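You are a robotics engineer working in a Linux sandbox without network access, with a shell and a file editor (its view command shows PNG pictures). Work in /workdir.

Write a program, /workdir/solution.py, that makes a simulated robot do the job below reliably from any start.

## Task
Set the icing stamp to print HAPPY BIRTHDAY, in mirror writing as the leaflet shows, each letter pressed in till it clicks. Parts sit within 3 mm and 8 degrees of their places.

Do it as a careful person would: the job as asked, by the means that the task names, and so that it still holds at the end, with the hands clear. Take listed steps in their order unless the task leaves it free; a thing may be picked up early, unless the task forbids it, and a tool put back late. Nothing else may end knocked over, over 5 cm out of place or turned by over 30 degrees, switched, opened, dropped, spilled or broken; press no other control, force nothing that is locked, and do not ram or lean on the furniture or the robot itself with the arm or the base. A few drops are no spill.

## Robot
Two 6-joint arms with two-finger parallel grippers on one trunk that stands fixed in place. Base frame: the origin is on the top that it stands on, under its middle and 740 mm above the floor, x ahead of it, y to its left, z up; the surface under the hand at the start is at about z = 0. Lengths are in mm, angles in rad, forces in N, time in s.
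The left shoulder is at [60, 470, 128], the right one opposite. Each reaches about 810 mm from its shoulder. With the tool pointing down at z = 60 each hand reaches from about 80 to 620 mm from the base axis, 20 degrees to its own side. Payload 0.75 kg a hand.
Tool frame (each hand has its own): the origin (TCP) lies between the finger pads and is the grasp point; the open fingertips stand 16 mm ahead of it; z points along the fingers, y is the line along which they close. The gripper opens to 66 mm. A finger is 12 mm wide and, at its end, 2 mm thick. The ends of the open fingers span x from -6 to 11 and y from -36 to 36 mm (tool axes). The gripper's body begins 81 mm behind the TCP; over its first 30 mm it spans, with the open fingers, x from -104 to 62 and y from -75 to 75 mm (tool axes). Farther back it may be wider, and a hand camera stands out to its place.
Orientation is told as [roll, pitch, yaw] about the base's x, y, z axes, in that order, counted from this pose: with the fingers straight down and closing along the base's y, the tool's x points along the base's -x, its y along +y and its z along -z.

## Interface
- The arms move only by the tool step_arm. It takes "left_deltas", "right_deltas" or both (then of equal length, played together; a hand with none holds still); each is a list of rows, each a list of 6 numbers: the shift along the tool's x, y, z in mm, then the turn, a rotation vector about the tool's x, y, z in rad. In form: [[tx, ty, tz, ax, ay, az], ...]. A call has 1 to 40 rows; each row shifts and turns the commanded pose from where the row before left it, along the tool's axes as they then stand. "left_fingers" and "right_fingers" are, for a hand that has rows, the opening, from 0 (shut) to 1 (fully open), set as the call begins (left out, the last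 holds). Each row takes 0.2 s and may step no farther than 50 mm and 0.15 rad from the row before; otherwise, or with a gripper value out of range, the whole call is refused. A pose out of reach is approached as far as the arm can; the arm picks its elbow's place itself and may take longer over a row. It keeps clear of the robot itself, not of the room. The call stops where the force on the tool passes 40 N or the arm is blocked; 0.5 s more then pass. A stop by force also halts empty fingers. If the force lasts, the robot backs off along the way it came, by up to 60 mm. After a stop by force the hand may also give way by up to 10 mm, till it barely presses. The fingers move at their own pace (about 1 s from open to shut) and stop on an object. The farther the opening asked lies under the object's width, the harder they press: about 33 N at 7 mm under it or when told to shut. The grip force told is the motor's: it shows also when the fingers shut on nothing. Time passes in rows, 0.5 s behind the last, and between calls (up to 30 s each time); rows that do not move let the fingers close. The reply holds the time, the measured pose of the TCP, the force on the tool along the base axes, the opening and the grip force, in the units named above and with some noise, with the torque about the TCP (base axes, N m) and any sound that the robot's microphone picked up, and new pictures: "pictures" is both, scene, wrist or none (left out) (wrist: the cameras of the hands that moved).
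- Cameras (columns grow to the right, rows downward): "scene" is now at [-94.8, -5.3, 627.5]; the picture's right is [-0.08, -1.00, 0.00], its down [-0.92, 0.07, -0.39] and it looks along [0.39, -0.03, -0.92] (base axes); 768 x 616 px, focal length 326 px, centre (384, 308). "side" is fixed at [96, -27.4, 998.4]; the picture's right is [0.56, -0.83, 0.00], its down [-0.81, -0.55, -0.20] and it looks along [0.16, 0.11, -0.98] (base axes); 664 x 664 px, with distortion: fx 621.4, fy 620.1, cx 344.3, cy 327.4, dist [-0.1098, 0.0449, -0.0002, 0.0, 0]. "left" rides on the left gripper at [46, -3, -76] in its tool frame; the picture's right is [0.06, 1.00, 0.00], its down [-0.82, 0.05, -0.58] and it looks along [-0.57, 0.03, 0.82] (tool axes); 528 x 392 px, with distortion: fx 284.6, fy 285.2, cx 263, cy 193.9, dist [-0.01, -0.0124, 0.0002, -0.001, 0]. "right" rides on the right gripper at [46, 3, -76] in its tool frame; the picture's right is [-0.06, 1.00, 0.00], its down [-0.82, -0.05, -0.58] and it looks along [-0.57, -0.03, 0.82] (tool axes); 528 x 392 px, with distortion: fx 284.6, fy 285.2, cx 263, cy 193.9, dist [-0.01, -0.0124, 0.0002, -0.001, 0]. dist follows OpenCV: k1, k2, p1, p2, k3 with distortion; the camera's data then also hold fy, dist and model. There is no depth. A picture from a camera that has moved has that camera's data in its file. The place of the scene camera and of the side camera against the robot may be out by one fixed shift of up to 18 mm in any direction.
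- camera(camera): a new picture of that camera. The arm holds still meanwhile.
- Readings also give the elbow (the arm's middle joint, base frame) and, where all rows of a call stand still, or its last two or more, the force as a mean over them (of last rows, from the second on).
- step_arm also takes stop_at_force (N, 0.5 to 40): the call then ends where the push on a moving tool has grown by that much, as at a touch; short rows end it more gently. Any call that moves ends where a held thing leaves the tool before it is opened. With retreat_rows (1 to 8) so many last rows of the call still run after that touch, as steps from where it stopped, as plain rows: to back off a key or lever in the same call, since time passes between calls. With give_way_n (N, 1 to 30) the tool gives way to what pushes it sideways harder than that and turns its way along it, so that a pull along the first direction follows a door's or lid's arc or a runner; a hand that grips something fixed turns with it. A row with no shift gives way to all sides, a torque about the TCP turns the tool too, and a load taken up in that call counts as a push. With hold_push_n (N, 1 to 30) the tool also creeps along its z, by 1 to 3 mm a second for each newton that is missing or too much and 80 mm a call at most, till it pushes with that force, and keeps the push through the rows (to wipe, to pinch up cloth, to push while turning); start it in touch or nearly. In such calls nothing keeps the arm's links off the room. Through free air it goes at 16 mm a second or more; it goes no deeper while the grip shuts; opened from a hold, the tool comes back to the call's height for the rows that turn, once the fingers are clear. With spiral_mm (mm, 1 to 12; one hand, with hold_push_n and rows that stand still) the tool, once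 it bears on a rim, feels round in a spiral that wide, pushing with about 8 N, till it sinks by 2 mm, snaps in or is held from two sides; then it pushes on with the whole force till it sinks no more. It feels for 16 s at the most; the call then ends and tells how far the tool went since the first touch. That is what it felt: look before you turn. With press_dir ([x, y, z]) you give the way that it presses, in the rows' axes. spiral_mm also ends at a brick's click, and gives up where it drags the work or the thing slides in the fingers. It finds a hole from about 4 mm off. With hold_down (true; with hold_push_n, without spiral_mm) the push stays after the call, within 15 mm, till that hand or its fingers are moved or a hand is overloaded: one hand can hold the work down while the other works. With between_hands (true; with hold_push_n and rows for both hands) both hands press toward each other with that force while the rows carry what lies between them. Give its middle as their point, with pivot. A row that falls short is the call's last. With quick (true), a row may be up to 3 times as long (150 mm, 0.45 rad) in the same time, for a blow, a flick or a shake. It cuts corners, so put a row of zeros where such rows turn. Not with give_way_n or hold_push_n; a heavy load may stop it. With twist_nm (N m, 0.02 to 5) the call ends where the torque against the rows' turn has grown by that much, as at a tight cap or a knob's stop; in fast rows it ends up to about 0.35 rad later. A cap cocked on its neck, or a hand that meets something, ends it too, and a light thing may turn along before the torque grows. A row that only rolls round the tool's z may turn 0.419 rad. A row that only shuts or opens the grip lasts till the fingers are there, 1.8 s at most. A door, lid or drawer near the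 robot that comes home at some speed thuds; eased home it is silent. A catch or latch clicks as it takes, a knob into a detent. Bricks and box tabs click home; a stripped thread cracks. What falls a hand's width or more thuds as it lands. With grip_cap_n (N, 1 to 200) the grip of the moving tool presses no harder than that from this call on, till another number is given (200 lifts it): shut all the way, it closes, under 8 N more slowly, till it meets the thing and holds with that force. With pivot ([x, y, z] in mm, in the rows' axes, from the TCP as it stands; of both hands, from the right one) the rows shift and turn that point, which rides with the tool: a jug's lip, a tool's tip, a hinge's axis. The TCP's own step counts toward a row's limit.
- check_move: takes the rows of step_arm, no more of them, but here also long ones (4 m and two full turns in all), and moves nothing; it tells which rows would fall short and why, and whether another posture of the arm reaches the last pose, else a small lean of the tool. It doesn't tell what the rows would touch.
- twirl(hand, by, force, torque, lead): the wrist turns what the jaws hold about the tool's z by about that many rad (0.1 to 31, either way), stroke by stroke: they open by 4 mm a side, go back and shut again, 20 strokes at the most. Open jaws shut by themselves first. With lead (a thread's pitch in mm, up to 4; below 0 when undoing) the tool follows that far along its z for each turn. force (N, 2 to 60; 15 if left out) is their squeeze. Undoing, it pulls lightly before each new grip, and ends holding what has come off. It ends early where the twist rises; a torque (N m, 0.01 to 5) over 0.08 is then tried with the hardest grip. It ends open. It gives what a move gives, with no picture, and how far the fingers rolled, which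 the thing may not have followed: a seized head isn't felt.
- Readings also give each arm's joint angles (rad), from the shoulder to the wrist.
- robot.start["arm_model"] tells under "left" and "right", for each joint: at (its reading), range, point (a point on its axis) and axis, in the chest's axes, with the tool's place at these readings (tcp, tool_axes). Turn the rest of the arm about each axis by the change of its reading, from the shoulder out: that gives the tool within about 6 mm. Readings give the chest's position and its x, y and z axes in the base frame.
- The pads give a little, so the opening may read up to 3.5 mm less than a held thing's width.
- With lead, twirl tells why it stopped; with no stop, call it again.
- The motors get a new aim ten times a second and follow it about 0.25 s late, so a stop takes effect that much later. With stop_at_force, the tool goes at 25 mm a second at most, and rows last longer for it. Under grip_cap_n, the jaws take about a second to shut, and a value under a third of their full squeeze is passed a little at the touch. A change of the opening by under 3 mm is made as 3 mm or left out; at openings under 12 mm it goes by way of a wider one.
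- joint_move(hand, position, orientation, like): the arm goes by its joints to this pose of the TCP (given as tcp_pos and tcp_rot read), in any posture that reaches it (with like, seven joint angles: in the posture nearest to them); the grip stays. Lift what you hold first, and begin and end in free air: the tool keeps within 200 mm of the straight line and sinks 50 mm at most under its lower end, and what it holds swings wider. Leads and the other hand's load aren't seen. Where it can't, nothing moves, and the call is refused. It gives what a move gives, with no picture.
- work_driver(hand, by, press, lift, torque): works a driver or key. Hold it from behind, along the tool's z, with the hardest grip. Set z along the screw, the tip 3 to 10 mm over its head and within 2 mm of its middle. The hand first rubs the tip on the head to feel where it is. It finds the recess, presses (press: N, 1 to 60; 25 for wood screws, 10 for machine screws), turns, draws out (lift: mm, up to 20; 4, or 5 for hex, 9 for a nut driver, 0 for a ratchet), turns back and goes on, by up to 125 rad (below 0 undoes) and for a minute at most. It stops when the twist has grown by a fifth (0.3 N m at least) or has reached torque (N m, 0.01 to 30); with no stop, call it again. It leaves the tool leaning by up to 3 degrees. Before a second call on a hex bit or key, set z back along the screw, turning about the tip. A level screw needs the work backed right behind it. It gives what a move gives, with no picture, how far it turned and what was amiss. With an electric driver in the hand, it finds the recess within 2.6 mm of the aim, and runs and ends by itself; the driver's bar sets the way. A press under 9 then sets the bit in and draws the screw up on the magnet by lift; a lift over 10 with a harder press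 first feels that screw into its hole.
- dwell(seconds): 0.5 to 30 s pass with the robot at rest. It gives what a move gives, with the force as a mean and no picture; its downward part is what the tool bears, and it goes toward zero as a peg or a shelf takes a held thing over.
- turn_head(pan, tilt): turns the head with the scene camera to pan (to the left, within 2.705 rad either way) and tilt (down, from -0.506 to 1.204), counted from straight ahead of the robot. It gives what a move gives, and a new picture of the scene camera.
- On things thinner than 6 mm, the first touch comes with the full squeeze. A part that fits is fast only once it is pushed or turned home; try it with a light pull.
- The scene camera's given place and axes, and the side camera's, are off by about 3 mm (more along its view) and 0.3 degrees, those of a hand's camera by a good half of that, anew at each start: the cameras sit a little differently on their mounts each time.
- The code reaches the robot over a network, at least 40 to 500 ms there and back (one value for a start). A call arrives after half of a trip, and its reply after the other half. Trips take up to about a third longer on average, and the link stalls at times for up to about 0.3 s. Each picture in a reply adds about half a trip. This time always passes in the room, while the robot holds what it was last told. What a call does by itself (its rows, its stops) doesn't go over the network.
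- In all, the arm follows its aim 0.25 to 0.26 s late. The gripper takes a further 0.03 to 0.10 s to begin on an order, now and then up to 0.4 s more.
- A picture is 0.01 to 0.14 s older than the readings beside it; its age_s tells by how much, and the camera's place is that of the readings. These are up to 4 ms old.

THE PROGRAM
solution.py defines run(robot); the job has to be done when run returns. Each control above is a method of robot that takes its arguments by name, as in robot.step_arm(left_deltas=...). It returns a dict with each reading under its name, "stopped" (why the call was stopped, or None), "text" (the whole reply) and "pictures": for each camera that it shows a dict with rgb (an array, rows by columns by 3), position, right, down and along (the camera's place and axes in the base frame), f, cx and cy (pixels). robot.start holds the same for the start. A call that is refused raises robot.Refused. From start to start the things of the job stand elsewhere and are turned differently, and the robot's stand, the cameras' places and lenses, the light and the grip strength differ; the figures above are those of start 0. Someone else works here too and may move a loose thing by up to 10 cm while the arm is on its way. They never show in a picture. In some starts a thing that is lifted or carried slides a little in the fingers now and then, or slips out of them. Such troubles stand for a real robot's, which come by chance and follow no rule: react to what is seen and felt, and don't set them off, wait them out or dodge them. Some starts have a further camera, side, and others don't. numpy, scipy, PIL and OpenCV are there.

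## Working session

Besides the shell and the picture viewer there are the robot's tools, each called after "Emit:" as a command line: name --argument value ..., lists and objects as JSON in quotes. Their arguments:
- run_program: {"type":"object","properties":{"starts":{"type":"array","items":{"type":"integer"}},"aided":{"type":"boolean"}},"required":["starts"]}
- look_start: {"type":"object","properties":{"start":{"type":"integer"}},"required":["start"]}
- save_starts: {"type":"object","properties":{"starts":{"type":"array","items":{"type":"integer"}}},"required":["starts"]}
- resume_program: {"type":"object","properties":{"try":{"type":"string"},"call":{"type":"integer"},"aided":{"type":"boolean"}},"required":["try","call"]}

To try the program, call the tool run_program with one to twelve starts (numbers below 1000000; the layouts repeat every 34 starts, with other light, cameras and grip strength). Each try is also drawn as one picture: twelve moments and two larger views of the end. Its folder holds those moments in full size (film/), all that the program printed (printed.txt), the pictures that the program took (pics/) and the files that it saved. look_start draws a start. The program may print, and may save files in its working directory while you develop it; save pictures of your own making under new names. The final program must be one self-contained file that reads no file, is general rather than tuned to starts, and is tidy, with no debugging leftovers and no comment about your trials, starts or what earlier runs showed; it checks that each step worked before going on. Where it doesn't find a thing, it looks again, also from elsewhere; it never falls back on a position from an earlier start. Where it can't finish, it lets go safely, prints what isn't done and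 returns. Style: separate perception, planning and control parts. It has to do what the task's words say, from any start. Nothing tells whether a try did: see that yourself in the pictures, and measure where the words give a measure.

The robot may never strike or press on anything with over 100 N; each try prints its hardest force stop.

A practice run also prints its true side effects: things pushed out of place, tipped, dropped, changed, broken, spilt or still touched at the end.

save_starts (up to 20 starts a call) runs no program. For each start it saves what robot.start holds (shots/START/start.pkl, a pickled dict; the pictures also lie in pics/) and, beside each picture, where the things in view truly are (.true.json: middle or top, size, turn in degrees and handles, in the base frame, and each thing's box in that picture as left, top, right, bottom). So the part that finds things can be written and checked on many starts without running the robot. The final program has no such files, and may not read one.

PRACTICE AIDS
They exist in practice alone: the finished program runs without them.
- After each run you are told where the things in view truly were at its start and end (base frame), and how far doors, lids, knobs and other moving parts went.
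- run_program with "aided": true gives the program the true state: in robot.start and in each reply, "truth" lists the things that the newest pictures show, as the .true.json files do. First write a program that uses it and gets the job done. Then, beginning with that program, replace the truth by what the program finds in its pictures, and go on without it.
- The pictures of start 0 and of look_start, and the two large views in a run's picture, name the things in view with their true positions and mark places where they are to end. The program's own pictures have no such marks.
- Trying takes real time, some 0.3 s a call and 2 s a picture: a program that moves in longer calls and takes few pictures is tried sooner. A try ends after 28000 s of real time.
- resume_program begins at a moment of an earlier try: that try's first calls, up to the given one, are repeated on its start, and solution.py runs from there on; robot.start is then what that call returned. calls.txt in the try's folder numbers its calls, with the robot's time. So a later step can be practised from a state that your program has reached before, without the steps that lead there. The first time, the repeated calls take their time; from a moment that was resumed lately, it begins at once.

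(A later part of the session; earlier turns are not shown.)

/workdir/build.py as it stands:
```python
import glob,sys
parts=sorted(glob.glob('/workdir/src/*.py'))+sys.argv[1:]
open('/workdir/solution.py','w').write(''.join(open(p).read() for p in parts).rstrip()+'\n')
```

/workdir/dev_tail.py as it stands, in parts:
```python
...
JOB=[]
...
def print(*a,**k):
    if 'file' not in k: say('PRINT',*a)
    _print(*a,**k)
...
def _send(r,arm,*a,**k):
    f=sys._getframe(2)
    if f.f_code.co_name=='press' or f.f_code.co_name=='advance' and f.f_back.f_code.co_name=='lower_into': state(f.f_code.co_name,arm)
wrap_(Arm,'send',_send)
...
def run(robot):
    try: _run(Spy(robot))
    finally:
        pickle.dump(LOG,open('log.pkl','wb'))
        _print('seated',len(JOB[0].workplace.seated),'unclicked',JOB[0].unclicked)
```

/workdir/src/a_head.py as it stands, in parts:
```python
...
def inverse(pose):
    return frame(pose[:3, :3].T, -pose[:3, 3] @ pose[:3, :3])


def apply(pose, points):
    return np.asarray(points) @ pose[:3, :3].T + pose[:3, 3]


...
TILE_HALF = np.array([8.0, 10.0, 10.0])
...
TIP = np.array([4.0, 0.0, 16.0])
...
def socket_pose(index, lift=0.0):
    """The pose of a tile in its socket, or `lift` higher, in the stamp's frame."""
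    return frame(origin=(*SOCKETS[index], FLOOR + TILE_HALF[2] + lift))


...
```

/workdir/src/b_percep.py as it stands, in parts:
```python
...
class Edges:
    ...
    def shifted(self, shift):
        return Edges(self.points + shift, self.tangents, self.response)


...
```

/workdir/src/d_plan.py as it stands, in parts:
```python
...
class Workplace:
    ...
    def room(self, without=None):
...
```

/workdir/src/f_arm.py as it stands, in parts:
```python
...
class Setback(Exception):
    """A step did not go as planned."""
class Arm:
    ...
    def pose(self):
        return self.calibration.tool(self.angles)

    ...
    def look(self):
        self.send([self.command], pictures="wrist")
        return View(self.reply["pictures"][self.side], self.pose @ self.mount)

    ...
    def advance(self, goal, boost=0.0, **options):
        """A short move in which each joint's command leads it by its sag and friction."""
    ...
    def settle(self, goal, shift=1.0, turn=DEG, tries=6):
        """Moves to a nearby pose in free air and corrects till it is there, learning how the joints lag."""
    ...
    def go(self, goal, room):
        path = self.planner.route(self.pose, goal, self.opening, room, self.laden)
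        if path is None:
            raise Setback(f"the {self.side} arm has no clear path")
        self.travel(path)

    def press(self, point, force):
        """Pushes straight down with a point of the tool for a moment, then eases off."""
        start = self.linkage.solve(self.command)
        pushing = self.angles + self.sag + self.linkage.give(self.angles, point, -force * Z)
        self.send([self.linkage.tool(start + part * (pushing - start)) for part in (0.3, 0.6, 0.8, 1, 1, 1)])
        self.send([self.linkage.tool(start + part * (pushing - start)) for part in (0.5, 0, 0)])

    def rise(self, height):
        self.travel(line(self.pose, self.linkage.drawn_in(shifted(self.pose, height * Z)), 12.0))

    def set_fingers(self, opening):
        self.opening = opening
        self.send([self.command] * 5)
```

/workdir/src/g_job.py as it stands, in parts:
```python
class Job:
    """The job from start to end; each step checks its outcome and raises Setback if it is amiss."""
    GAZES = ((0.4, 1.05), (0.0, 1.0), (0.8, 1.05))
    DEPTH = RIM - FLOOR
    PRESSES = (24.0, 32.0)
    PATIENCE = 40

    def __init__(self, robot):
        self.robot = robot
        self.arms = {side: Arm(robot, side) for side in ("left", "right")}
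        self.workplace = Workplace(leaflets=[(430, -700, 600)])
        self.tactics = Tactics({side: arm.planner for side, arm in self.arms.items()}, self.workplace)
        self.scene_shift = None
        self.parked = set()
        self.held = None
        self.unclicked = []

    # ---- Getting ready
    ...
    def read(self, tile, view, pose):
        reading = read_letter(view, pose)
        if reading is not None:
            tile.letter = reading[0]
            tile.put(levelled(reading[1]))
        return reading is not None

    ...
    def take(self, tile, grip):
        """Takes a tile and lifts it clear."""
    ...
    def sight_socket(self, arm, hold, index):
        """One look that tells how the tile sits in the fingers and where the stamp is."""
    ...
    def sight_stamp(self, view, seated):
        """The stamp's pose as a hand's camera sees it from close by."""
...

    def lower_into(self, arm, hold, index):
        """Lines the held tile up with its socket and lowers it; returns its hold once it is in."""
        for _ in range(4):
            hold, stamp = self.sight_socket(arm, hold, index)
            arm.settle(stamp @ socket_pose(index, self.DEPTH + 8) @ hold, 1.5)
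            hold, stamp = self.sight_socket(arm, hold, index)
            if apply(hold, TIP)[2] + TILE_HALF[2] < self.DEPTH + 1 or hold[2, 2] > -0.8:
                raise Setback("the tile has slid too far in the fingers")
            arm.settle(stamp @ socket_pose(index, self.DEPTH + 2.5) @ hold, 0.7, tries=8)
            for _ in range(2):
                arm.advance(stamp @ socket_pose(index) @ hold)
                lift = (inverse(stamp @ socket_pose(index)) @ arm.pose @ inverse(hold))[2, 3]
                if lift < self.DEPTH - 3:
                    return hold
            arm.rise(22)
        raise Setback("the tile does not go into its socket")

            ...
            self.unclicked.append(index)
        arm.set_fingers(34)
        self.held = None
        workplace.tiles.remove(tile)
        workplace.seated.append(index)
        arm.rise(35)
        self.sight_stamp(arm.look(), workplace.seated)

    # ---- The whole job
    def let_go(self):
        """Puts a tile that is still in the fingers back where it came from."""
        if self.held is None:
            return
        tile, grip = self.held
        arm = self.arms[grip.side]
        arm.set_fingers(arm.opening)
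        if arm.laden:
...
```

View /workdir/runs/011_start13/film.png

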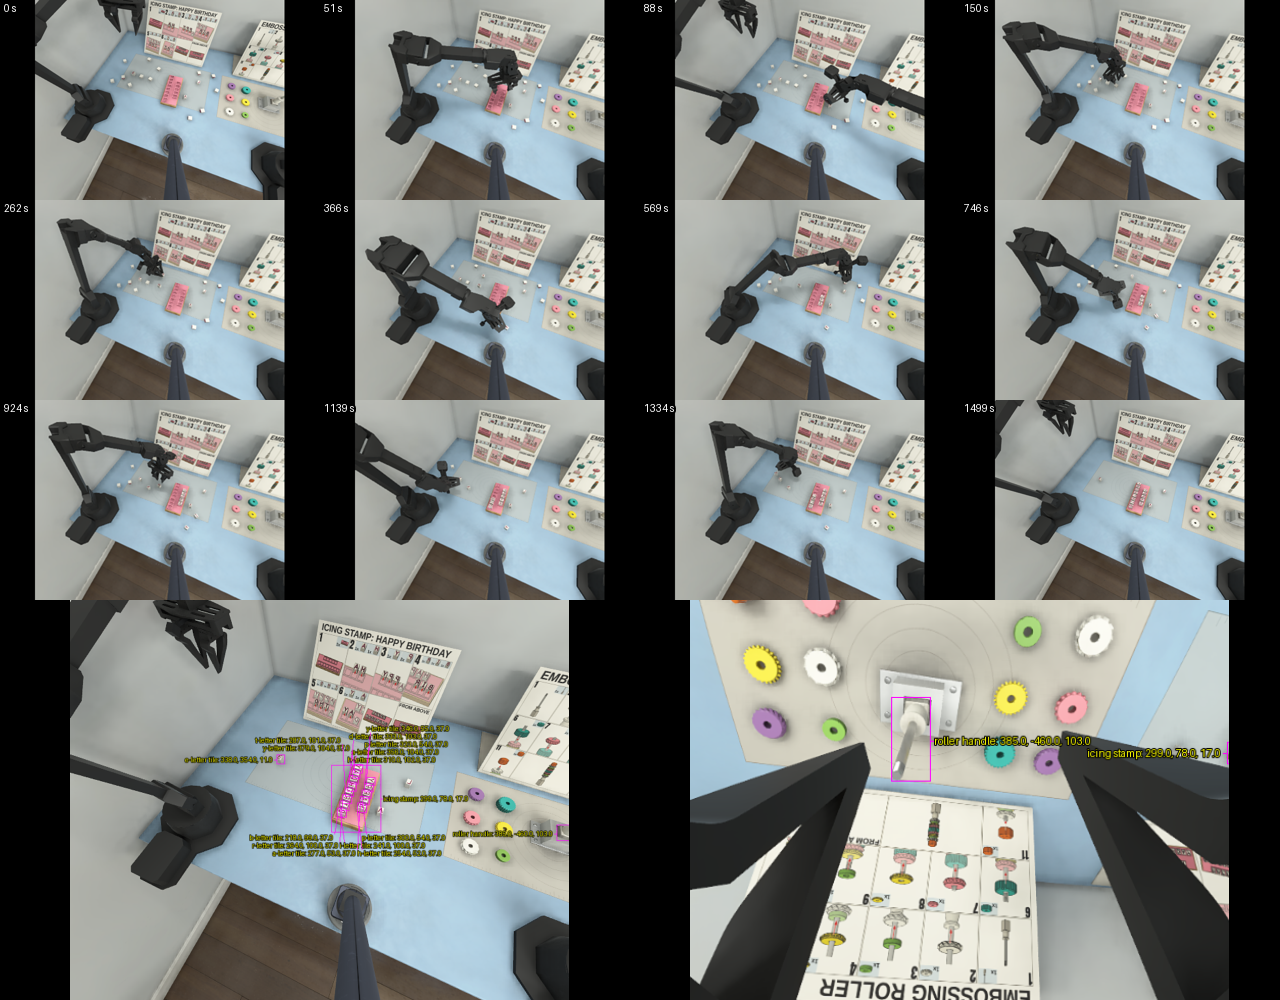

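```bash
cd /workdir; cat runs/011_start1?/printed.txt; grep -E "SET|advance|press|reply|PRINT" runs/011_start13/trace.txt | cut -c1-150 | head -75
```

```text
seated 13 unclicked []
seated 13 unclicked []
[167] SET 0 H [134.5  48.7]
[188]    advance bottom [-0.7  0.3  5. ] [ 0.2 -0.1  0.3] force [-0.6  1.8 10.7] w 18.9
[189]    advance bottom [-0.6  0.1  1.7] [ 0.1 -0.2  0.3] force [ 0.9 -1.5  7.7] w 18.9
[190]    reply None ['heard: snap']
[190]    press bottom [-0.5 -0.1  0.5] [ 0.3 -0.7  0.7] force [ 0.2  3.  18.1] w 18.9
[191]    press bottom [-0.5 -0.2  0.5] [ 0.1 -0.4  0.5] force [0.5 2.2 5.9] w 18.9
[194] SET 1 A [420.8 220.1]
[213]    advance bottom [-0.7  0.6  3.3] [ 0.1  0.4 -0.1] force [ 1.6 -1.4  9.3] w 18.9
[214]    reply None ['heard: snap']
[214]    press bottom [-0.5  0.5  2. ] [ 0.4 -0.1  0.2] force [-0.1  2.6 18. ] w 18.9
[215]    press bottom [-0.4  0.5  2.1] [0.2 0.1 0.1] force [-0.5  1.3  5.2] w 18.9
[233] SET 2 P [331.  289.8]
[246]    advance bottom [-0.6  0.6  2.4] [ 0.2  0.3 -0.1] force [ 0.8 -2.1  7.8] w 18.9
[247]    reply None ['heard: snap']
[247]    press bottom [-0.3  0.6  1.3] [ 0.6 -0.3  0.2] force [ 0.2  0.4 19.5] w 18.9
[248]    press bottom [-0.3  0.5  1.3] [ 0.5 -0.2 -0.1] force [-2.7  4.1  3.4] w 18.9
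[371] SET 3 P [405.9 214.9]
[386]    advance bottom [-0.5 -0.5  0.8] [ 0.2  0.1 -0.1] force [ 0.3 -2.7  3.7] w 18.9
[387]    reply None ['heard: snap']
[387]    press bottom [-0.4 -0.6 -0.5] [ 0.5 -0.4  0.1] force [ 4.6 -7.2 18.3] w 18.9
[388]    press bottom [-0.1 -1.2 -0.6] [ 0.3 -0.3 -0. ] force [-0.8  0.3  2.3] w 18.9
[391] SET 4 Y [440.3 163.9]
[411]    advance bottom [-1.1  0.2  2.1] [0.3 0.2 0.2] force [-0.1 -1.1  7.4] w 18.9
[412]    reply None ['heard: snap']
[412]    press bottom [-0.8  0.4  1.1] [ 0.4 -0.   0.3] force [ 4.4 -6.1 21.9] w 18.9
[413]    press bottom [-0.7  0.4  1.2] [ 0.4 -0.   0.2] force [ 0.7 -1.9  8.3] w 18.9
[416] SET 5 B [337.5 215.7]
[435]    advance bottom [-1.   1.9  5.2] [ 0.4  0.3 -0. ] force [-0.1 -0.2 12.2] w 18.9
[436]    advance bottom [-1.   1.9  5.2] [0.4 0.3 0.1] force [-0.7  0.4 12.2] w 18.9
[443]    advance bottom [-0.8  0.6  2. ] [0.2 0.1 0.1] force [ 0.  -2.   8.2] w 18.9
[444]    reply None ['heard: snap']
[444]    press bottom [-0.5  0.5  1. ] [ 0.5 -0.3  0.2] force [ 3.6 -5.7 18.5] w 18.9
[445]    press bottom [-0.6 -0.6  0.7] [ 0.3 -0.2  0.1] force [-1.5  3.4  4.2] w 18.9
[448] SET 6 I [224.1 -51.3]
[464]    advance bottom [-0.9  1.   6.4] [ 0.2  0.3 -0.2] force [-0.9 -1.1 15.4] w 18.9
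[465]    advance bottom [-0.8  1.   6.3] [ 0.2  0.3 -0.2] force [-1.  -1.  16.1] w 18.9
[479]    advance bottom [0.1 0.3 2. ] [-0.1 -0.2  0.3] force [-0.5  2.3  7.6] w 18.9
[480]    reply None ['heard: snap']
[480]    press bottom [0.4 0.1 1. ] [ 0.1 -0.2  0.3] force [-1.3  3.4 18.5] w 18.9
[481]    press bottom [0.4 0.1 1. ] [ 0.1 -0.2  0.3] force [-0.4  1.2  6. ] w 18.9
[511] SET 7 R [477.  306.3]
[533]    advance bottom [-0.1  0.4  1. ] [ 0.1  0.3 -0.1] force [0.  0.1 4.9] w 18.9
[534]    reply None ['heard: snap']
[534]    press bottom [ 0.   0.1 -0.3] [0.4 0.  0.1] force [ 3.4 -5.3 19. ] w 18.9
[535]    press bottom [-0.1  0.  -0.4] [ 0.   0.4 -0. ] force [ 0.2 -0.6  4. ] w 18.9
[588] SET 8 T [405.  339.2]
[606]    advance bottom [-1.1  1.2  5.4] [0.4 0.2 0.3] force [ 0.3 -0.6 12. ] w 18.9
[607]    advance bottom [-1.1  1.2  5.2] [0.5 0.3 0.3] force [ 0.6 -2.  13.4] w 18.9
[615]    advance bottom [-0.8  1.3  4.5] [ 0.3  0.3 -0.3] force [-0.4 -1.3 11.5] w 18.9
[616]    advance bottom [-0.8  1.3  4.5] [ 0.4  0.3 -0.3] force [-3.1  2.6  9.2] w 18.9
[624]    advance bottom [-0.1 -0.   1.2] [-0.2 -0.5  0.5] force [ 0.2 -2.   3. ] w 18.9
[625]    reply None ['heard: snap']
[625]    press bottom [-0.3 -0.2 -0.9] [-0.2 -0.7  0.8] force [-1.6  2.3 16.9] w 18.9
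[626]    press bottom [-0.3 -0.2 -0.9] [-0.2 -0.7  0.8] force [ 1.1 -3.5  5.4] w 18.9
[662] SET 9 H [441.5 395. ]
[685]    advance bottom [0.3 0.9 4.6] [ 0.4  0.5 -0.1] force [-0.2  2.3  6.5] w 18.9
[686]    advance bottom [-0.5  0.7  1.5] [ 0.2  0.4 -0. ] force [-1.3 -0.2  2.8] w 18.9
[687]    reply None ['heard: snap']
[687]    press bottom [-0.4  0.5  0. ] [ 0.4 -0.   0.5] force [ 2.3 -1.9 19.3] w 18.9
[688]    press bottom [-0.3  0.3  0.1] [ 0.4 -0.   0.4] force [-3.5  4.1  1.3] w 18.9
[691] SET 10 D [371.3 398.3]
[707]    advance bottom [-1.   0.2  2.6] [ 0.6 -0.1  0.8] force [ 0.  -2.1  6.8] w 18.9
[708]    reply None ['heard: snap']
[708]    press bottom [-1.  -0.2  1.4] [ 0.8 -0.2  0.8] force [ 3.  -3.9 22.4] w 18.9
[709]    press bottom [-1.  -0.1  1.5] [ 0.7 -0.1  0.8] force [-5.2  5.2  4.7] w 18.9
[712] SET 11 A [298.7 271.1]
[724]    advance bottom [-0.4  0.4  2.7] [-0.1  0.2  0.1] force [ 2.  -4.4  9.7] w 18.9
[725]    reply None ['heard: snap']
[725]    press bottom [-0.3  0.   1.6] [ 0.2 -0.1  0.2] force [-1.2  2.6 18.7] w 18.9
[726]    press bottom [-0.4 -0.   1.7] [0.1 0.1 0.2] force [-3.8  3.2  4.1] w 18.9
[729] SET 12 Y [140.5 -20. ]
[743]    advance bottom [-0.1  0.8  1.9] [ 0.2 -0.4  0.3] force [1.3 0.5 6.3] w 18.9
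[744]    reply None ['heard: snap']
[744]    press bottom [0.2 0.3 0.8] [ 0.1 -0.5  0.3] force [-2.7  3.7 17.3] w 18.9
[745]    press bottom [0.2 0.3 0.9] [ 0.1 -0.5  0.3] force [1.4 1.4 5.7] w 18.9
```

```bash
cd /workdir && grep -E "spots|calibrated" runs/011_start13/trace.txt | cut -c1-500; python - <<'E'
p='src/g_job.py';s=open(p).read()
a=s.index('    def lower_into(');b=s.index('    # ---- The whole job')
s=s[:a]+'''    def line_up(self, arm, hold, index):
        """Brings the held tile just over its socket; returns its hold and the tool's pose once it is seated."""
        for lift, play, tries in ((self.DEPTH + 8, 1.5, 6), (self.DEPTH + 3, 0.7, 8)):
            hold, stamp = self.sight_socket(arm, hold, index)
            if apply(hold, TIP)[2] + TILE_HALF[2] < self.DEPTH + 1 or hold[2, 2] > -0.8:
                raise Setback("the tile has slid too far in the fingers")
            arm.settle(stamp @ socket_pose(index, lift) @ hold, play, tries=tries)
        return hold, stamp @ socket_pose(index) @ hold

    def push_home(self, arm, hold, seat):
        """Lowers a lined-up tile and presses it; tells whether it clicked."""
        clicks = arm.clicks
        for lift in (self.DEPTH + 0.5, self.DEPTH - 2, 0):
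            arm.advance(shifted(seat, lift * Z))
        for force, most in self.PRESSES:
            if arm.clicks == clicks and arm.pose[2, 3] - seat[2, 3] < most:
                arm.press(apply(inverse(hold), -TILE_HALF * Z), force)
        return arm.clicks > clicks

    def insert(self, tile, grip, index):
        workplace, hold = self.workplace, grip.hold
        arm = self.take(tile, grip)
        arm.go(workplace.stamp @ socket_pose(index, self.DEPTH + 26) @ hold, workplace.room(tile))
        for _ in range(5):
            hold, seat = self.line_up(arm, hold, index)
            if self.push_home(arm, hold, seat):
                break
            arm.rise(25)
        else:
            raise Setback("the tile does not go into its socket")
        self.held = None
        workplace.tiles.remove(tile)
        workplace.seated.append(index)
        arm.set_fingers(34)
        arm.rise(35)
        self.sight_stamp(arm.look(), workplace.seated)

'''+s[b:]
s=s.replace("PRESSES = (24.0, 32.0)","PRESSES = ((24.0, 6.0), (33.0, 4.0))").replace("        self.unclicked = []\n","")
open(p,'w').write(s)
p='dev_tail.py';s=open(p).read()
s=s.replace("'lower_into'","'push_home'").replace(",'unclicked',JOB[0].unclicked","")
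open(p,'w').write(s)
E
python build.py dev_tail.py
```

```text
[24] calibrated left 10 [ 0.4 -0.3  0.3 -2.3 -0.4 -1.8]
[38] calibrated right 6 [-0.5 -0.8  1.   1.5  0.1 -0.1]
[40] spots 16 [[383.0, -171.0], [486.0, -137.0], [225.0, -114.0], [162.0, -59.0], [410.0, -58.0], [480.0, -47.0], [280.0, -6.0], [428.0, 210.0], [334.0, 234.0], [334.0, 295.0], [487.0, 301.0], [251.0, 337.0], [339.0, 349.0], [292.0, 402.0], [418.0, 453.0], [243.0, 453.0]] [(544.0, np.float64(-520.0), np.float64(-368.0)), (544.0, np.float64(-324.0), np.float64(-256.0)), (544.0, np.float64(-58.0), np.float64(370.0))]
[750] spots 3 [] [(544.0, np.float64(-520.0), np.float64(-368.0)), (544.0, np.float64(-324.0), np.float64(-256.0)), (544.0, np.float64(-58.0), np.float64(370.0))]
```

Emit:
run_program --starts '[0,3,4,9,15,19,22,29]' --aided true

```text
start 0: the program ran to its end; ended at 1578 s after 690 calls; force stops 0; side effects: none; picture: runs/012_start0/film.png
truly, at the start (base frame, mm): icing stamp middle [315.0, 150.0, 17.0], turned -90.0 degrees; h-letter tile middle [422.0, 138.0, 8.0], turned -113.0 degrees; a-letter tile middle [238.0, 197.0, 8.0], turned -21.0 degrees; p-letter tile middle [227.0, 133.0, 8.0], turned -55.0 degrees; p-letter tile middle [140.0, 167.0, 8.0], turned 77.0 degrees; y-letter tile middle [401.0, -169.0, 8.0], turned -96.0 degrees; b-letter tile middle [235.0, -95.0, 8.0], turned -127.0 degrees; i-letter tile middle [107.0, -17.0, 8.0], turned 27.0 degrees; r-letter tile middle [277.0, 312.0, 8.0], turned 118.0 degrees; t-letter tile middle [151.0, 88.0, 8.0], turned -27.0 degrees; h-letter tile middle [301.0, -135.0, 8.0], turned -53.0 degrees; d-letter tile middle [410.0, 314.0, 8.0], turned -9.0 degrees; a-letter tile middle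 [447.0, 240.0, 8.0], turned 75.0 degrees; y-letter tile middle [441.0, -31.0, 8.0], turned 18.0 degrees; v-letter tile middle [227.0, 0.0, 11.0], turned 93.0 degrees; l-letter tile middle [354.0, -54.0, 11.0], turned -97.0 degrees
truly, at the end (base frame, mm): icing stamp middle [315.0, 148.0, 17.0], turned -89.0 degrees; h-letter tile middle [339.0, 102.0, 37.0], turned 91.0 degrees; a-letter tile middle [339.0, 125.0, 37.0], turned -89.0 degrees; p-letter tile middle [339.0, 148.0, 37.0], turned -90.0 degrees; p-letter tile middle [338.0, 171.0, 37.0], turned -90.0 degrees; y-letter tile middle [290.0, 228.0, 37.0], turned -90.0 degrees; b-letter tile middle [292.0, 67.0, 37.0], turned -89.0 degrees; i-letter tile middle [292.0, 90.0, 37.0], turned 91.0 degrees; r-letter tile middle [291.0, 113.0, 37.0], turned -89.0 degrees; t-letter tile middle [291.0, 136.0, 37.0], turned -90.0 degrees; h-letter tile middle [291.0, 159.0, 37.0], turned 91.0 degrees; d-letter tile middle [290.0, 182.0, 37.0], turned -89.0 degrees; a-letter tile middle [290.0, 205.0, 37.0], turned -89.0 degrees; y-letter tile middle [338.0, 194.0, 37.0], turned -89.0 degrees; roller handle middle [335.0, -460.0, 103.0], turned -90.0 degrees; e-letter tile middle [288.0, 354.0, 11.0], turned 85.0 degrees
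Trying again: no tile is to be made out at [223. 133.].
seated 13

start 3: the program ran to its end; ended at 1400 s after 725 calls; force stops 0; side effects: none; picture: runs/012_start3/film.png
truly, at the start (base frame, mm): icing stamp middle [138.0, 209.0, 17.0], turned 28.0 degrees; h-letter tile middle [268.0, 330.0, 8.0], turned 113.0 degrees; a-letter tile middle [285.0, 271.0, 8.0], turned -174.0 degrees; p-letter tile middle [445.0, -27.0, 8.0], turned -8.0 degrees; p-letter tile middle [347.0, 39.0, 8.0], turned 54.0 degrees; y-letter tile middle [133.0, 64.0, 8.0], turned -82.0 degrees; b-letter tile middle [342.0, 163.0, 8.0], turned 20.0 degrees; i-letter tile middle [324.0, 110.0, 8.0], turned 8.0 degrees; r-letter tile middle [238.0, 39.0, 8.0], turned -65.0 degrees; t-letter tile middle [390.0, 210.0, 8.0], turned 100.0 degrees; h-letter tile middle [273.0, -60.0, 8.0], turned -151.0 degrees; d-letter tile middle [247.0, 501.0, 8.0], turned -120.0 degrees; a-letter tile middle [336.0, 307.0, 8.0], turned -153.0 degrees; y-letter tile middle [101.0, -20.0, 8.0], turned -21.0 degrees; leaflet middle [539.0, -410.0, 133.0], turned -90.0 degrees; roller handle middle [285.0, -410.0, 103.0], turned -90.0 degrees
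truly, at the end (base frame, mm): icing stamp middle [140.0, 206.0, 17.0], turned 30.0 degrees; h-letter tile middle [168.0, 250.0, 37.0], turned 29.0 degrees; a-letter tile middle [148.0, 238.0, 37.0], turned 29.0 degrees; p-letter tile middle [108.0, 215.0, 37.0], turned 30.0 degrees; p-letter tile middle [128.0, 227.0, 37.0], turned 30.0 degrees; y-letter tile middle [88.0, 204.0, 37.0], turned 31.0 degrees; b-letter tile middle [221.0, 225.0, 37.0], turned 30.0 degrees; i-letter tile middle [201.0, 214.0, 37.0], turned -151.0 degrees; r-letter tile middle [181.0, 202.0, 37.0], turned 30.0 degrees; t-letter tile middle [161.0, 191.0, 37.0], turned 29.0 degrees; h-letter tile middle [141.0, 179.0, 37.0], turned -150.0 degrees; d-letter tile middle [122.0, 168.0, 37.0], turned 31.0 degrees; a-letter tile middle [102.0, 157.0, 37.0], turned 30.0 degrees; y-letter tile middle [82.0, 145.0, 37.0], turned 30.0 degrees; roller handle middle [285.0, -410.0, 103.0], turned -90.0 degrees; e-letter tile middle [238.0, 404.0, 11.0], turned 85.0 degrees
Trying again: the stamp is not where it was.
Trying again: no tile is to be made out at [ 5. 81.].
seated 13

start 4: the program ran to its end; ended at 3414 s after 1491 calls; force stops 0; side effects: stamp tile8 is still touched; picture: runs/012_start4/film.png
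truly, at the start (base frame, mm): icing stamp middle [314.0, 130.0, 17.0], turned -172.0 degrees; h-letter tile middle [248.0, 305.0, 8.0], turned -67.0 degrees; a-letter tile middle [382.0, 384.0, 8.0], turned -147.0 degrees; p-letter tile middle [316.0, -54.0, 8.0], turned -96.0 degrees; p-letter tile middle [328.0, 304.0, 8.0], turned 155.0 degrees; y-letter tile middle [411.0, -36.0, 8.0], turned -84.0 degrees; b-letter tile middle [454.0, 184.0, 8.0], turned -71.0 degrees; i-letter tile middle [186.0, -66.0, 8.0], turned 99.0 degrees; r-letter tile middle [420.0, 287.0, 8.0], turned 66.0 degrees; t-letter tile middle [194.0, 258.0, 8.0], turned -46.0 degrees; h-letter tile middle [297.0, -101.0, 8.0], turned -78.0 degrees; d-letter tile middle [162.0, 63.0, 8.0], turned 41.0 degrees; a-letter tile middle [455.0, 119.0, 8.0], turned 38.0 degrees; y-letter tile middle [88.0, 48.0, 8.0], turned -102.0 degrees; v-letter tile middle [227.0, 0.0, 11.0], turned 93.0 degrees; l-letter tile middle [354.0, -54.0, 11.0], turned -97.0 degrees
truly, at the end (base frame, mm): icing stamp middle [315.0, 127.0, 17.0], turned -171.0 degrees; h-letter tile middle [273.0, 96.0, 37.0], turned 8.0 degrees; a-letter tile middle [382.0, 384.0, 8.0], turned -147.0 degrees; p-letter tile middle [318.0, 103.0, 37.0], turned -171.0 degrees; p-letter tile middle [341.0, 107.0, 37.0], turned -172.0 degrees; y-letter tile middle [364.0, 110.0, 37.0], turned -171.0 degrees; b-letter tile middle [231.0, 138.0, 37.0], turned -171.0 degrees; i-letter tile middle [254.0, 141.0, 37.0], turned 9.0 degrees; r-letter tile middle [300.0, 436.0, 321.0], turned -7.0 degrees; t-letter tile middle [225.0, 219.0, 11.0], turned 173.0 degrees; h-letter tile middle [305.0, 22.0, 11.0], turned 11.0 degrees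; d-letter tile middle [155.0, 77.0, 11.0], turned 130.0 degrees; a-letter tile middle [296.0, 99.0, 37.0], turned -171.0 degrees; y-letter tile middle [88.0, 48.0, 8.0], turned -102.0 degrees; roller handle middle [335.0, -460.0, 103.0], turned -90.0 degrees; e-letter tile middle [288.0, 354.0, 11.0], turned 85.0 degrees
Trying again: the stamp is not where it was.
Trying again: the stamp is not where it was.
Trying again: the stamp is not where it was.
Trying again: the stamp is not where it was.
Trying again: the stamp is not where it was.
Trying again: the stamp is not where it was.
Trying again: the stamp is not where it was.
Trying again: the stamp is not where it was.
Trying again: the stamp is not where it was.
Trying again: the stamp is not where it was.
Trying again: the stamp is not where it was.
Trying again: the stamp is not where it was.
Trying again: the stamp is not where it was.
Trying again: the stamp is not where it was.
Trying again: the stamp is not where it was.
Trying again: the stamp is not where it was.
Trying again: the stamp is not where it was.
Trying again: the stamp is not where it was.
Trying again: the stamp is not where it was.
Trying again: the stamp is not where it was.
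Trying again: the stamp is not where it was.
Trying again: the stamp is not where it was.
Trying again: the stamp is not where it was.
Trying again: the stamp is not where it was.
Trying again: the stamp is not where it was.
Trying again: the stamp is not where it was.
Trying again: the stamp is not where it was.
Trying again: the stamp is not where it was.
Trying again: the stamp is not where it was.
Trying again: the stamp is not where it was.
Trying again: the stamp is not where it was.
Trying again: the stamp is not where it was.
Trying again: the stamp is not where it was.
Trying again: the stamp is not where it was.
Trying again: the stamp is not where it was.
Trying again: the stamp is not where it was.
Trying again: the stamp is not where it was.
Trying again: the stamp is not where it was.
Trying again: the stamp is not where it was.
Trying again: the stamp is not where it was.
seated 7

start 9: the program ran to its end; ended at 2095 s after 883 calls; force stops 0; side effects: none; picture: runs/012_start9/film.png
truly, at the start (base frame, mm): icing stamp middle [271.0, 186.0, 17.0], turned 132.0 degrees; h-letter tile middle [494.0, 112.0, 8.0], turned -139.0 degrees; a-letter tile middle [305.0, 348.0, 8.0], turned -3.0 degrees; p-letter tile middle [572.0, -102.0, 8.0], turned -96.0 degrees; p-letter tile middle [470.0, 248.0, 8.0], turned 144.0 degrees; y-letter tile middle [253.0, 4.0, 8.0], turned -37.0 degrees; b-letter tile middle [480.0, -21.0, 8.0], turned 169.0 degrees; i-letter tile middle [542.0, -44.0, 8.0], turned -125.0 degrees; r-letter tile middle [446.0, 161.0, 8.0], turned 43.0 degrees; t-letter tile middle [215.0, 483.0, 8.0], turned 58.0 degrees; h-letter tile middle [357.0, 11.0, 8.0], turned 176.0 degrees; d-letter tile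 middle [250.0, 437.0, 8.0], turned -165.0 degrees; a-letter tile middle [517.0, 474.0, 8.0], turned -120.0 degrees; y-letter tile middle [415.0, 226.0, 8.0], turned -146.0 degrees; roller handle middle [385.0, -410.0, 103.0], turned -90.0 degrees; zigzag ring middle [356.0, -538.0, 5.0], turned 90.0 degrees
truly, at the end (base frame, mm): icing stamp middle [189.0, 183.0, 17.0], turned 134.0 degrees; h-letter tile middle [214.0, 192.0, 37.0], turned -47.0 degrees; a-letter tile middle [155.0, 183.0, 37.0], turned 133.0 degrees; p-letter tile middle [187.0, 150.0, 37.0], turned 133.0 degrees; p-letter tile middle [171.0, 167.0, 37.0], turned 133.0 degrees; y-letter tile middle [203.0, 134.0, 37.0], turned 132.0 degrees; b-letter tile middle [150.0, 258.0, 37.0], turned 134.0 degrees; i-letter tile middle [542.0, -44.0, 8.0], turned -125.0 degrees; r-letter tile middle [182.0, 225.0, 37.0], turned 133.0 degrees; t-letter tile middle [198.0, 208.0, 37.0], turned 133.0 degrees; h-letter tile middle [140.0, 200.0, 37.0], turned -46.0 degrees; d-letter tile middle [230.0, 175.0, 37.0], turned 134.0 degrees; a-letter tile middle [246.0, 159.0, 37.0], turned 134.0 degrees; y-letter tile middle [262.0, 142.0, 37.0], turned 134.0 degrees; roller handle middle [385.0, -410.0, 103.0], turned -90.0 degrees; e-letter tile middle [338.0, 404.0, 11.0], turned 85.0 degrees
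Trying again: the stamp has been moved.
Trying again: a tile is not where it was.
Trying again: a tile is not where it was.
Trying again: no tile is to be made out at [-24.  37.].
Trying again: a tile is not where it was.
Trying again: a tile is not where it was.
Trying again: a tile is not where it was.
Trying again: a tile is not where it was.
Trying again: a tile is not where it was.
Trying again: a tile is not where it was.
Trying again: a tile is not where it was.
Trying again: a tile is not where it was.
Trying again: a tile is not where it was.
Trying again: a tile is not where it was.
Trying again: a tile is not where it was.
seated 12

start 15: the program ran to its end; ended at 1560 s after 617 calls; force stops 36, the hardest at 40 N; side effects: none; picture: runs/012_start15/film.png
truly, at the start (base frame, mm): icing stamp middle [185.0, 280.0, 17.0], turned -19.0 degrees; h-letter tile middle [304.0, 90.0, 8.0], turned 177.0 degrees; a-letter tile middle [422.0, 449.0, 8.0], turned -57.0 degrees; p-letter tile middle [347.0, 220.0, 8.0], turned -11.0 degrees; p-letter tile middle [357.0, 107.0, 8.0], turned 102.0 degrees; y-letter tile middle [457.0, 123.0, 8.0], turned 4.0 degrees; b-letter tile middle [581.0, -143.0, 8.0], turned 83.0 degrees; i-letter tile middle [262.0, -40.0, 8.0], turned -74.0 degrees; r-letter tile middle [315.0, 46.0, 8.0], turned -84.0 degrees; t-letter tile middle [283.0, 387.0, 8.0], turned -77.0 degrees; h-letter tile middle [307.0, 154.0, 8.0], turned -167.0 degrees; d-letter tile middle [396.0, 349.0, 8.0], turned 82.0 degrees; a-letter tile middle [137.0, 33.0, 8.0], turned 171.0 degrees; y-letter tile middle [421.0, 24.0, 8.0], turned 167.0 degrees; roller handle middle [385.0, -460.0, 103.0], turned -90.0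 degrees; zigzag ring middle [356.0, -588.0, 5.0], turned 90.0 degrees
truly, at the end (base frame, mm): icing stamp middle [144.0, 245.0, 17.0], turned -18.0 degrees; h-letter tile middle [274.0, 102.0, 11.0], turned -124.0 degrees; a-letter tile middle [460.0, 395.0, 11.0], turned 33.0 degrees; p-letter tile middle [151.0, 268.0, 37.0], turned -17.0 degrees; p-letter tile middle [129.0, 275.0, 37.0], turned -18.0 degrees; y-letter tile middle [107.0, 282.0, 37.0], turned -18.0 degrees; b-letter tile middle [581.0, -143.0, 8.0], turned 83.0 degrees; i-letter tile middle [189.0, -2.0, 11.0], turned -14.0 degrees; r-letter tile middle [224.0, 53.0, 11.0], turned 66.0 degrees; t-letter tile middle [352.0, 284.0, 11.0], turned -8.0 degrees; h-letter tile middle [195.0, 254.0, 37.0], turned -16.0 degrees; d-letter tile middle [404.0, 351.0, 11.0], turned -95.0 degrees; a-letter tile middle [173.0, 261.0, 37.0], turned -17.0 degrees; y-letter tile middle [362.0, 88.0, 11.0], turned 171.0 degrees; roller handle middle [385.0, -460.0, 103.0], turned -90.0 degrees; e-letter tile middle [338.0, 354.0, 11.0], turned 85.0 degrees
 from after the stop); the commanded pose is now the measured one.
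Trying again: the left arm was stopped: stopped in row 22 (left hand): the force on the tool passed its limit at 40 N (the readings are from after the stop); the commanded pose is now the measured one.
Trying again: the left arm was stopped: stopped in row 22 (left hand): the force on the tool passed its limit at 40 N (the readings are from after the stop); the commanded pose is now the measured one.
Trying again: the left arm was stopped: stopped in row 22 (left hand): the force on the tool passed its limit at 40 N (the readings are from after the stop); the commanded pose is now the measured one.
Trying again: the left arm was stopped: stopped in row 22 (left hand): the force on the tool passed its limit at 40 N (the readings are from after the stop); the commanded pose is now the measured one.
Trying again: the left arm was stopped: stopped in row 22 (left hand): the force on the tool passed its limit at 40 N (the readings are from after the stop); the commanded pose is now the measured one.
Trying again: the left arm was stopped: stopped in row 22 (left hand): the force on the tool passed its limit at 40 N (the readings are from after the stop); the commanded pose is now the measured one.
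Trying again: the left arm was stopped: stopped in row 22 (left hand): the force on the tool passed its limit at 40 N (the readings are from after the stop); the commanded pose is now the measured one.
Trying again: the left arm was stopped: stopped in row 22 (left hand): the force on the tool passed its limit at 40 N (the readings are from after the stop); the commanded pose is now the measured one.
Trying again: the left arm was stopped: stopped in row 22 (left hand): the force on the tool passed its limit at 40 N (the readings are from after the stop); the commanded pose is now the measured one.
Trying again: the left arm was stopped: stopped in row 22 (left hand): the force on the tool passed its limit at 40 N (the readings are from after the stop); the commanded pose is now the measured one.
Trying again: the left arm was stopped: stopped in row 22 (left hand): the force on the tool passed its limit at 40 N (the readings are from after the stop); the commanded pose is now the measured one.
Trying again: the left arm was stopped: stopped in row 22 (left hand): the force on the tool passed its limit at 40 N (the readings are from after the stop); the commanded pose is now the measured one.
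seated 5

start 19: the program ran to its end; ended at 1548 s after 705 calls; force stops 0; side effects: none; picture: runs/012_start19/film.png
truly, at the start (base frame, mm): icing stamp middle [173.0, 206.0, 17.0], turned -77.0 degrees; h-letter tile middle [477.0, 395.0, 8.0], turned -62.0 degrees; a-letter tile middle [381.0, 163.0, 8.0], turned 106.0 degrees; p-letter tile middle [491.0, -102.0, 8.0], turned -147.0 degrees; p-letter tile middle [370.0, 482.0, 8.0], turned -57.0 degrees; y-letter tile middle [411.0, 255.0, 8.0], turned 128.0 degrees; b-letter tile middle [117.0, 51.0, 8.0], turned -54.0 degrees; i-letter tile middle [382.0, 116.0, 8.0], turned -46.0 degrees; r-letter tile middle [330.0, 237.0, 8.0], turned 159.0 degrees; t-letter tile middle [496.0, 199.0, 8.0], turned -178.0 degrees; h-letter tile middle [316.0, -9.0, 8.0], turned -72.0 degrees; d-letter tile middle [312.0, 281.0, 8.0], turned -36.0 degrees; a-letter tile middle [314.0, 96.0, 8.0], turned -165.0 degrees; y-letter tile middle [353.0, -67.0, 8.0], turned -118.0 degrees; v-letter tile middle [277.0, 50.0, 11.0], turned 93.0 degrees; l-letter tile middle [404.0, -4.0, 11.0], turned -97.0 degrees
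truly, at the end (base frame, mm): icing stamp middle [173.0, 203.0, 17.0], turned -77.0 degrees; h-letter tile middle [147.0, 209.0, 37.0], turned 103.0 degrees; a-letter tile middle [136.0, 254.0, 37.0], turned -76.0 degrees; p-letter tile middle [191.0, 231.0, 37.0], turned -77.0 degrees; p-letter tile middle [196.0, 209.0, 37.0], turned -76.0 degrees; y-letter tile middle [131.0, 276.0, 37.0], turned -76.0 degrees; b-letter tile middle [168.0, 119.0, 37.0], turned -76.0 degrees; i-letter tile middle [163.0, 142.0, 37.0], turned 103.0 degrees; r-letter tile middle [158.0, 164.0, 37.0], turned -77.0 degrees; t-letter tile middle [152.0, 187.0, 37.0], turned -75.0 degrees; h-letter tile middle [207.0, 164.0, 37.0], turned 103.0 degrees; d-letter tile middle [142.0, 231.0, 37.0], turned -77.0 degrees; a-letter tile middle [202.0, 186.0, 37.0], turned -76.0 degrees; y-letter tile middle [186.0, 254.0, 37.0], turned -77.0 degrees; roller handle middle [385.0, -410.0, 103.0], turned -90.0 degrees; e-letter tile middle [338.0, 404.0, 11.0], turned 85.0 degrees
Trying again: a tile is not where it was.
seated 13

start 22: the program ran to its end; ended at 2946 s after 1510 calls; force stops 0; side effects: stamp tile6 is still touched; picture: runs/012_start22/film.png
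truly, at the start (base frame, mm): icing stamp middle [263.0, 194.0, 17.0], turned -96.0 degrees; h-letter tile middle [148.0, 185.0, 8.0], turned 97.0 degrees; a-letter tile middle [329.0, 478.0, 8.0], turned -123.0 degrees; p-letter tile middle [393.0, -8.0, 8.0], turned -78.0 degrees; p-letter tile middle [347.0, 422.0, 8.0], turned 26.0 degrees; y-letter tile middle [380.0, 146.0, 8.0], turned 159.0 degrees; b-letter tile middle [59.0, 239.0, 8.0], turned 81.0 degrees; i-letter tile middle [300.0, 371.0, 8.0], turned 175.0 degrees; r-letter tile middle [92.0, 193.0, 8.0], turned -152.0 degrees; t-letter tile middle [380.0, 331.0, 8.0], turned -147.0 degrees; h-letter tile middle [107.0, -42.0, 8.0], turned -46.0 degrees; d-letter tile middle [199.0, 509.0, 8.0], turned 49.0 degrees; a-letter tile middle [89.0, 128.0, 8.0], turned 164.0 degrees; y-letter tile middle [392.0, 249.0, 8.0], turned -56.0 degrees; leaflet middle [539.0, -410.0, 133.0], turned -90.0 degrees; roller handle middle [285.0, -410.0, 103.0], turned -90.0 degrees
truly, at the end (base frame, mm): icing stamp middle [257.0, 196.0, 17.0], turned -96.0 degrees; h-letter tile middle [276.0, 147.0, 37.0], turned 84.0 degrees; a-letter tile middle [329.0, 478.0, 8.0], turned -123.0 degrees; p-letter tile middle [281.0, 193.0, 37.0], turned -96.0 degrees; p-letter tile middle [283.0, 216.0, 37.0], turned -96.0 degrees; y-letter tile middle [356.0, 92.0, 11.0], turned -112.0 degrees; b-letter tile middle [314.0, 439.0, 320.0], turned -7.0 degrees; i-letter tile middle [357.0, 180.0, 11.0], turned -93.0 degrees; r-letter tile middle [155.0, 177.0, 11.0], turned -125.0 degrees; t-letter tile middle [355.0, 332.0, 11.0], turned 74.0 degrees; h-letter tile middle [107.0, -42.0, 8.0], turned -46.0 degrees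; d-letter tile middle [199.0, 509.0, 8.0], turned 49.0 degrees; a-letter tile middle [278.0, 170.0, 37.0], turned -96.0 degrees; y-letter tile middle [286.0, 239.0, 37.0], turned -96.0 degrees; roller handle middle [285.0, -410.0, 103.0], turned -90.0 degrees; e-letter tile middle [238.0, 404.0, 11.0], turned 85.0 degrees
Trying again: no tile is to be made out at [154. 162.].
Trying again: a tile is not where it was.
Trying again: no tile is to be made out at [373. 143.].
Trying again: the stamp is not where it was.
Trying again: the stamp is not where it was.
Trying again: the stamp is not where it was.
Trying again: the stamp is not where it was.
Trying again: the stamp is not where it was.
Trying again: the stamp is not where it was.
Trying again: the stamp is not where it was.
Trying again: the stamp is not where it was.
Trying again: the stamp is not where it was.
Trying again: the stamp is not where it was.
Trying again: the stamp is not where it was.
Trying again: the stamp is not where it was.
Trying again: the stamp is not where it was.
Trying again: the stamp is not where it was.
Trying again: the stamp is not where it was.
Trying again: the stamp is not where it was.
Trying again: the stamp is not where it was.
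Trying again: the stamp is not where it was.
Trying again: the stamp is not where it was.
Trying again: the stamp is not where it was.
Trying again: the stamp is not where it was.
Trying again: the stamp is not where it was.
Trying again: the stamp is not where it was.
Trying again: the stamp is not where it was.
Trying again: the stamp is not where it was.
Trying again: the stamp is not where it was.
Trying again: the stamp is not where it was.
Trying again: the stamp is not where it was.
Trying again: the stamp is not where it was.
Trying again: the stamp is not where it was.
Trying again: the stamp is not where it was.
Trying again: the stamp is not where it was.
Trying again: the stamp is not where it was.
Trying again: the stamp is not where it was.
Trying again: the stamp is not where it was.
Trying again: the stamp is not where it was.
Trying again: the stamp is not where it was.
seated 5

start 29: the program ran to its end; ended at 1478 s after 709 calls; force stops 0; side effects: none; picture: runs/012_start29/film.png
truly, at the start (base frame, mm): icing stamp middle [231.0, 137.0, 17.0], turned 8.0 degrees; h-letter tile middle [441.0, 239.0, 8.0], turned 30.0 degrees; a-letter tile middle [359.0, 455.0, 8.0], turned -83.0 degrees; p-letter tile middle [396.0, 32.0, 8.0], turned -164.0 degrees; p-letter tile middle [386.0, 140.0, 8.0], turned 86.0 degrees; y-letter tile middle [433.0, -148.0, 8.0], turned -56.0 degrees; b-letter tile middle [197.0, -41.0, 8.0], turned 168.0 degrees; i-letter tile middle [329.0, 250.0, 8.0], turned 136.0 degrees; r-letter tile middle [422.0, 370.0, 8.0], turned -154.0 degrees; t-letter tile middle [349.0, 388.0, 8.0], turned -99.0 degrees; h-letter tile middle [380.0, 277.0, 8.0], turned 103.0 degrees; d-letter tile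 middle [192.0, 288.0, 8.0], turned -90.0 degrees; a-letter tile middle [376.0, 222.0, 8.0], turned -138.0 degrees; y-letter tile middle [70.0, 136.0, 8.0], turned -155.0 degrees; v-letter tile middle [227.0, 0.0, 11.0], turned 93.0 degrees; l-letter tile middle [354.0, -54.0, 11.0], turned -97.0 degrees
truly, at the end (base frame, mm): icing stamp middle [229.0, 138.0, 17.0], turned 9.0 degrees; h-letter tile middle [221.0, 112.0, 37.0], turned -171.0 degrees; a-letter tile middle [176.0, 105.0, 37.0], turned 9.0 degrees; p-letter tile middle [225.0, 162.0, 37.0], turned 10.0 degrees; p-letter tile middle [202.0, 158.0, 37.0], turned 9.0 degrees; y-letter tile middle [153.0, 102.0, 37.0], turned 9.0 degrees; b-letter tile middle [312.0, 127.0, 37.0], turned 9.0 degrees; i-letter tile middle [289.0, 123.0, 37.0], turned -171.0 degrees; r-letter tile middle [267.0, 120.0, 37.0], turned 9.0 degrees; t-letter tile middle [244.0, 116.0, 37.0], turned 10.0 degrees; h-letter tile middle [271.0, 169.0, 37.0], turned -170.0 degrees; d-letter tile middle [198.0, 109.0, 37.0], turned 9.0 degrees; a-letter tile middle [248.0, 165.0, 37.0], turned 9.0 degrees; y-letter tile middle [180.0, 155.0, 37.0], turned 9.0 degrees; roller handle middle [335.0, -460.0, 103.0], turned -90.0 degrees; e-letter tile middle [288.0, 354.0, 11.0], turned 85.0 degrees
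Trying again: the stamp is not where it was.
Trying again: no tile is to be made out at [429. 383.].
seated 13
```

```bash
cd /workdir; for s in 4 22 3 29; do echo == $s; grep -B4 -m2 "PRINT Trying again: the stamp" runs/012_start$s/trace.txt | cut -c1-170; done; echo; grep -h "sight_stamp stamp" runs/012_start{0,3,19,29,9}/trace.txt | python -c "
import sys,re,numpy as np
r=np.array([list(map(int,m.groups())) for l in sys.stdin for m in [re.search(r'\((\d+), (\d+)\)',l)] if m]);print(np.percentile(r[:,0],[0,5,25,50]),np.percentile(r[:,0]/r[:,1],[0,5,25,50]))"
```

```text
== 4
[554]      settle (1.5,) 3 [ 0.2  0.  -0.2 -0.2  0.9 -0.2]
[555]    sight_socket tile (46, 46) [ 0.1 -0.1 -0.  -0.1 -0.  -0.2]
[555]    read R
[555]    sight_stamp stamp None 
[555] PRINT Trying again: the stamp is not where it was.
--
[577]      settle (1.5,) 1 [-0.1 -0.3 -0.2  0.3  0.8  1.8]
[578]    sight_socket tile (47, 47) [ 0.5 -0.1 -0.3 -0.1 -0.  -0.4]
[578]    read R
[578]    sight_stamp stamp None 
[578] PRINT Trying again: the stamp is not where it was.
== 22
[620]      settle (1.5,) 2 [ 0.1 -0.2 -0.1  0.4 -1.2 -0.2]
[621]    sight_socket tile (40, 42) [ 0.3  0.   0.1  0.  -0.1 -0.2]
[621]    read B
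[621]    sight_stamp stamp None 
[621] PRINT Trying again: the stamp is not where it was.
--
[643]      settle (1.5,) 1 [-0.3 -0.2 -0.   0.6 -1.   1.4]
[644]    sight_socket tile (40, 41) [-0.2 -0.2  0.2  0.  -0.1 -0.3]
[644]    read B
[644]    sight_stamp stamp None 
[644] PRINT Trying again: the stamp is not where it was.
== 3
[129]      settle (1.5,) 2 [ 0.3 -0.2 -0.2 -0.  -0.7  0. ]
[133]    sight_socket tile (47, 47) [-0.4 -0.7  0.   1.3  0.7 -0.1]
[133]    read H
[133]    sight_stamp stamp None 
[133] PRINT Trying again: the stamp is not where it was.
== 29
[389]      settle (1.5,) 1 [-0.1  0.3  0.1 -1.1  0.3 -1. ]
[390]    sight_socket tile (47, 47) [ 0.1  0.1  0.1  0.   0.  -0.1]
[390]    read B
[390]    sight_stamp stamp None 
[390] PRINT Trying again: the stamp is not where it was.

[39. 47. 70. 91.] [0.60606061 0.65625823 0.72955975 0.76785714]
```

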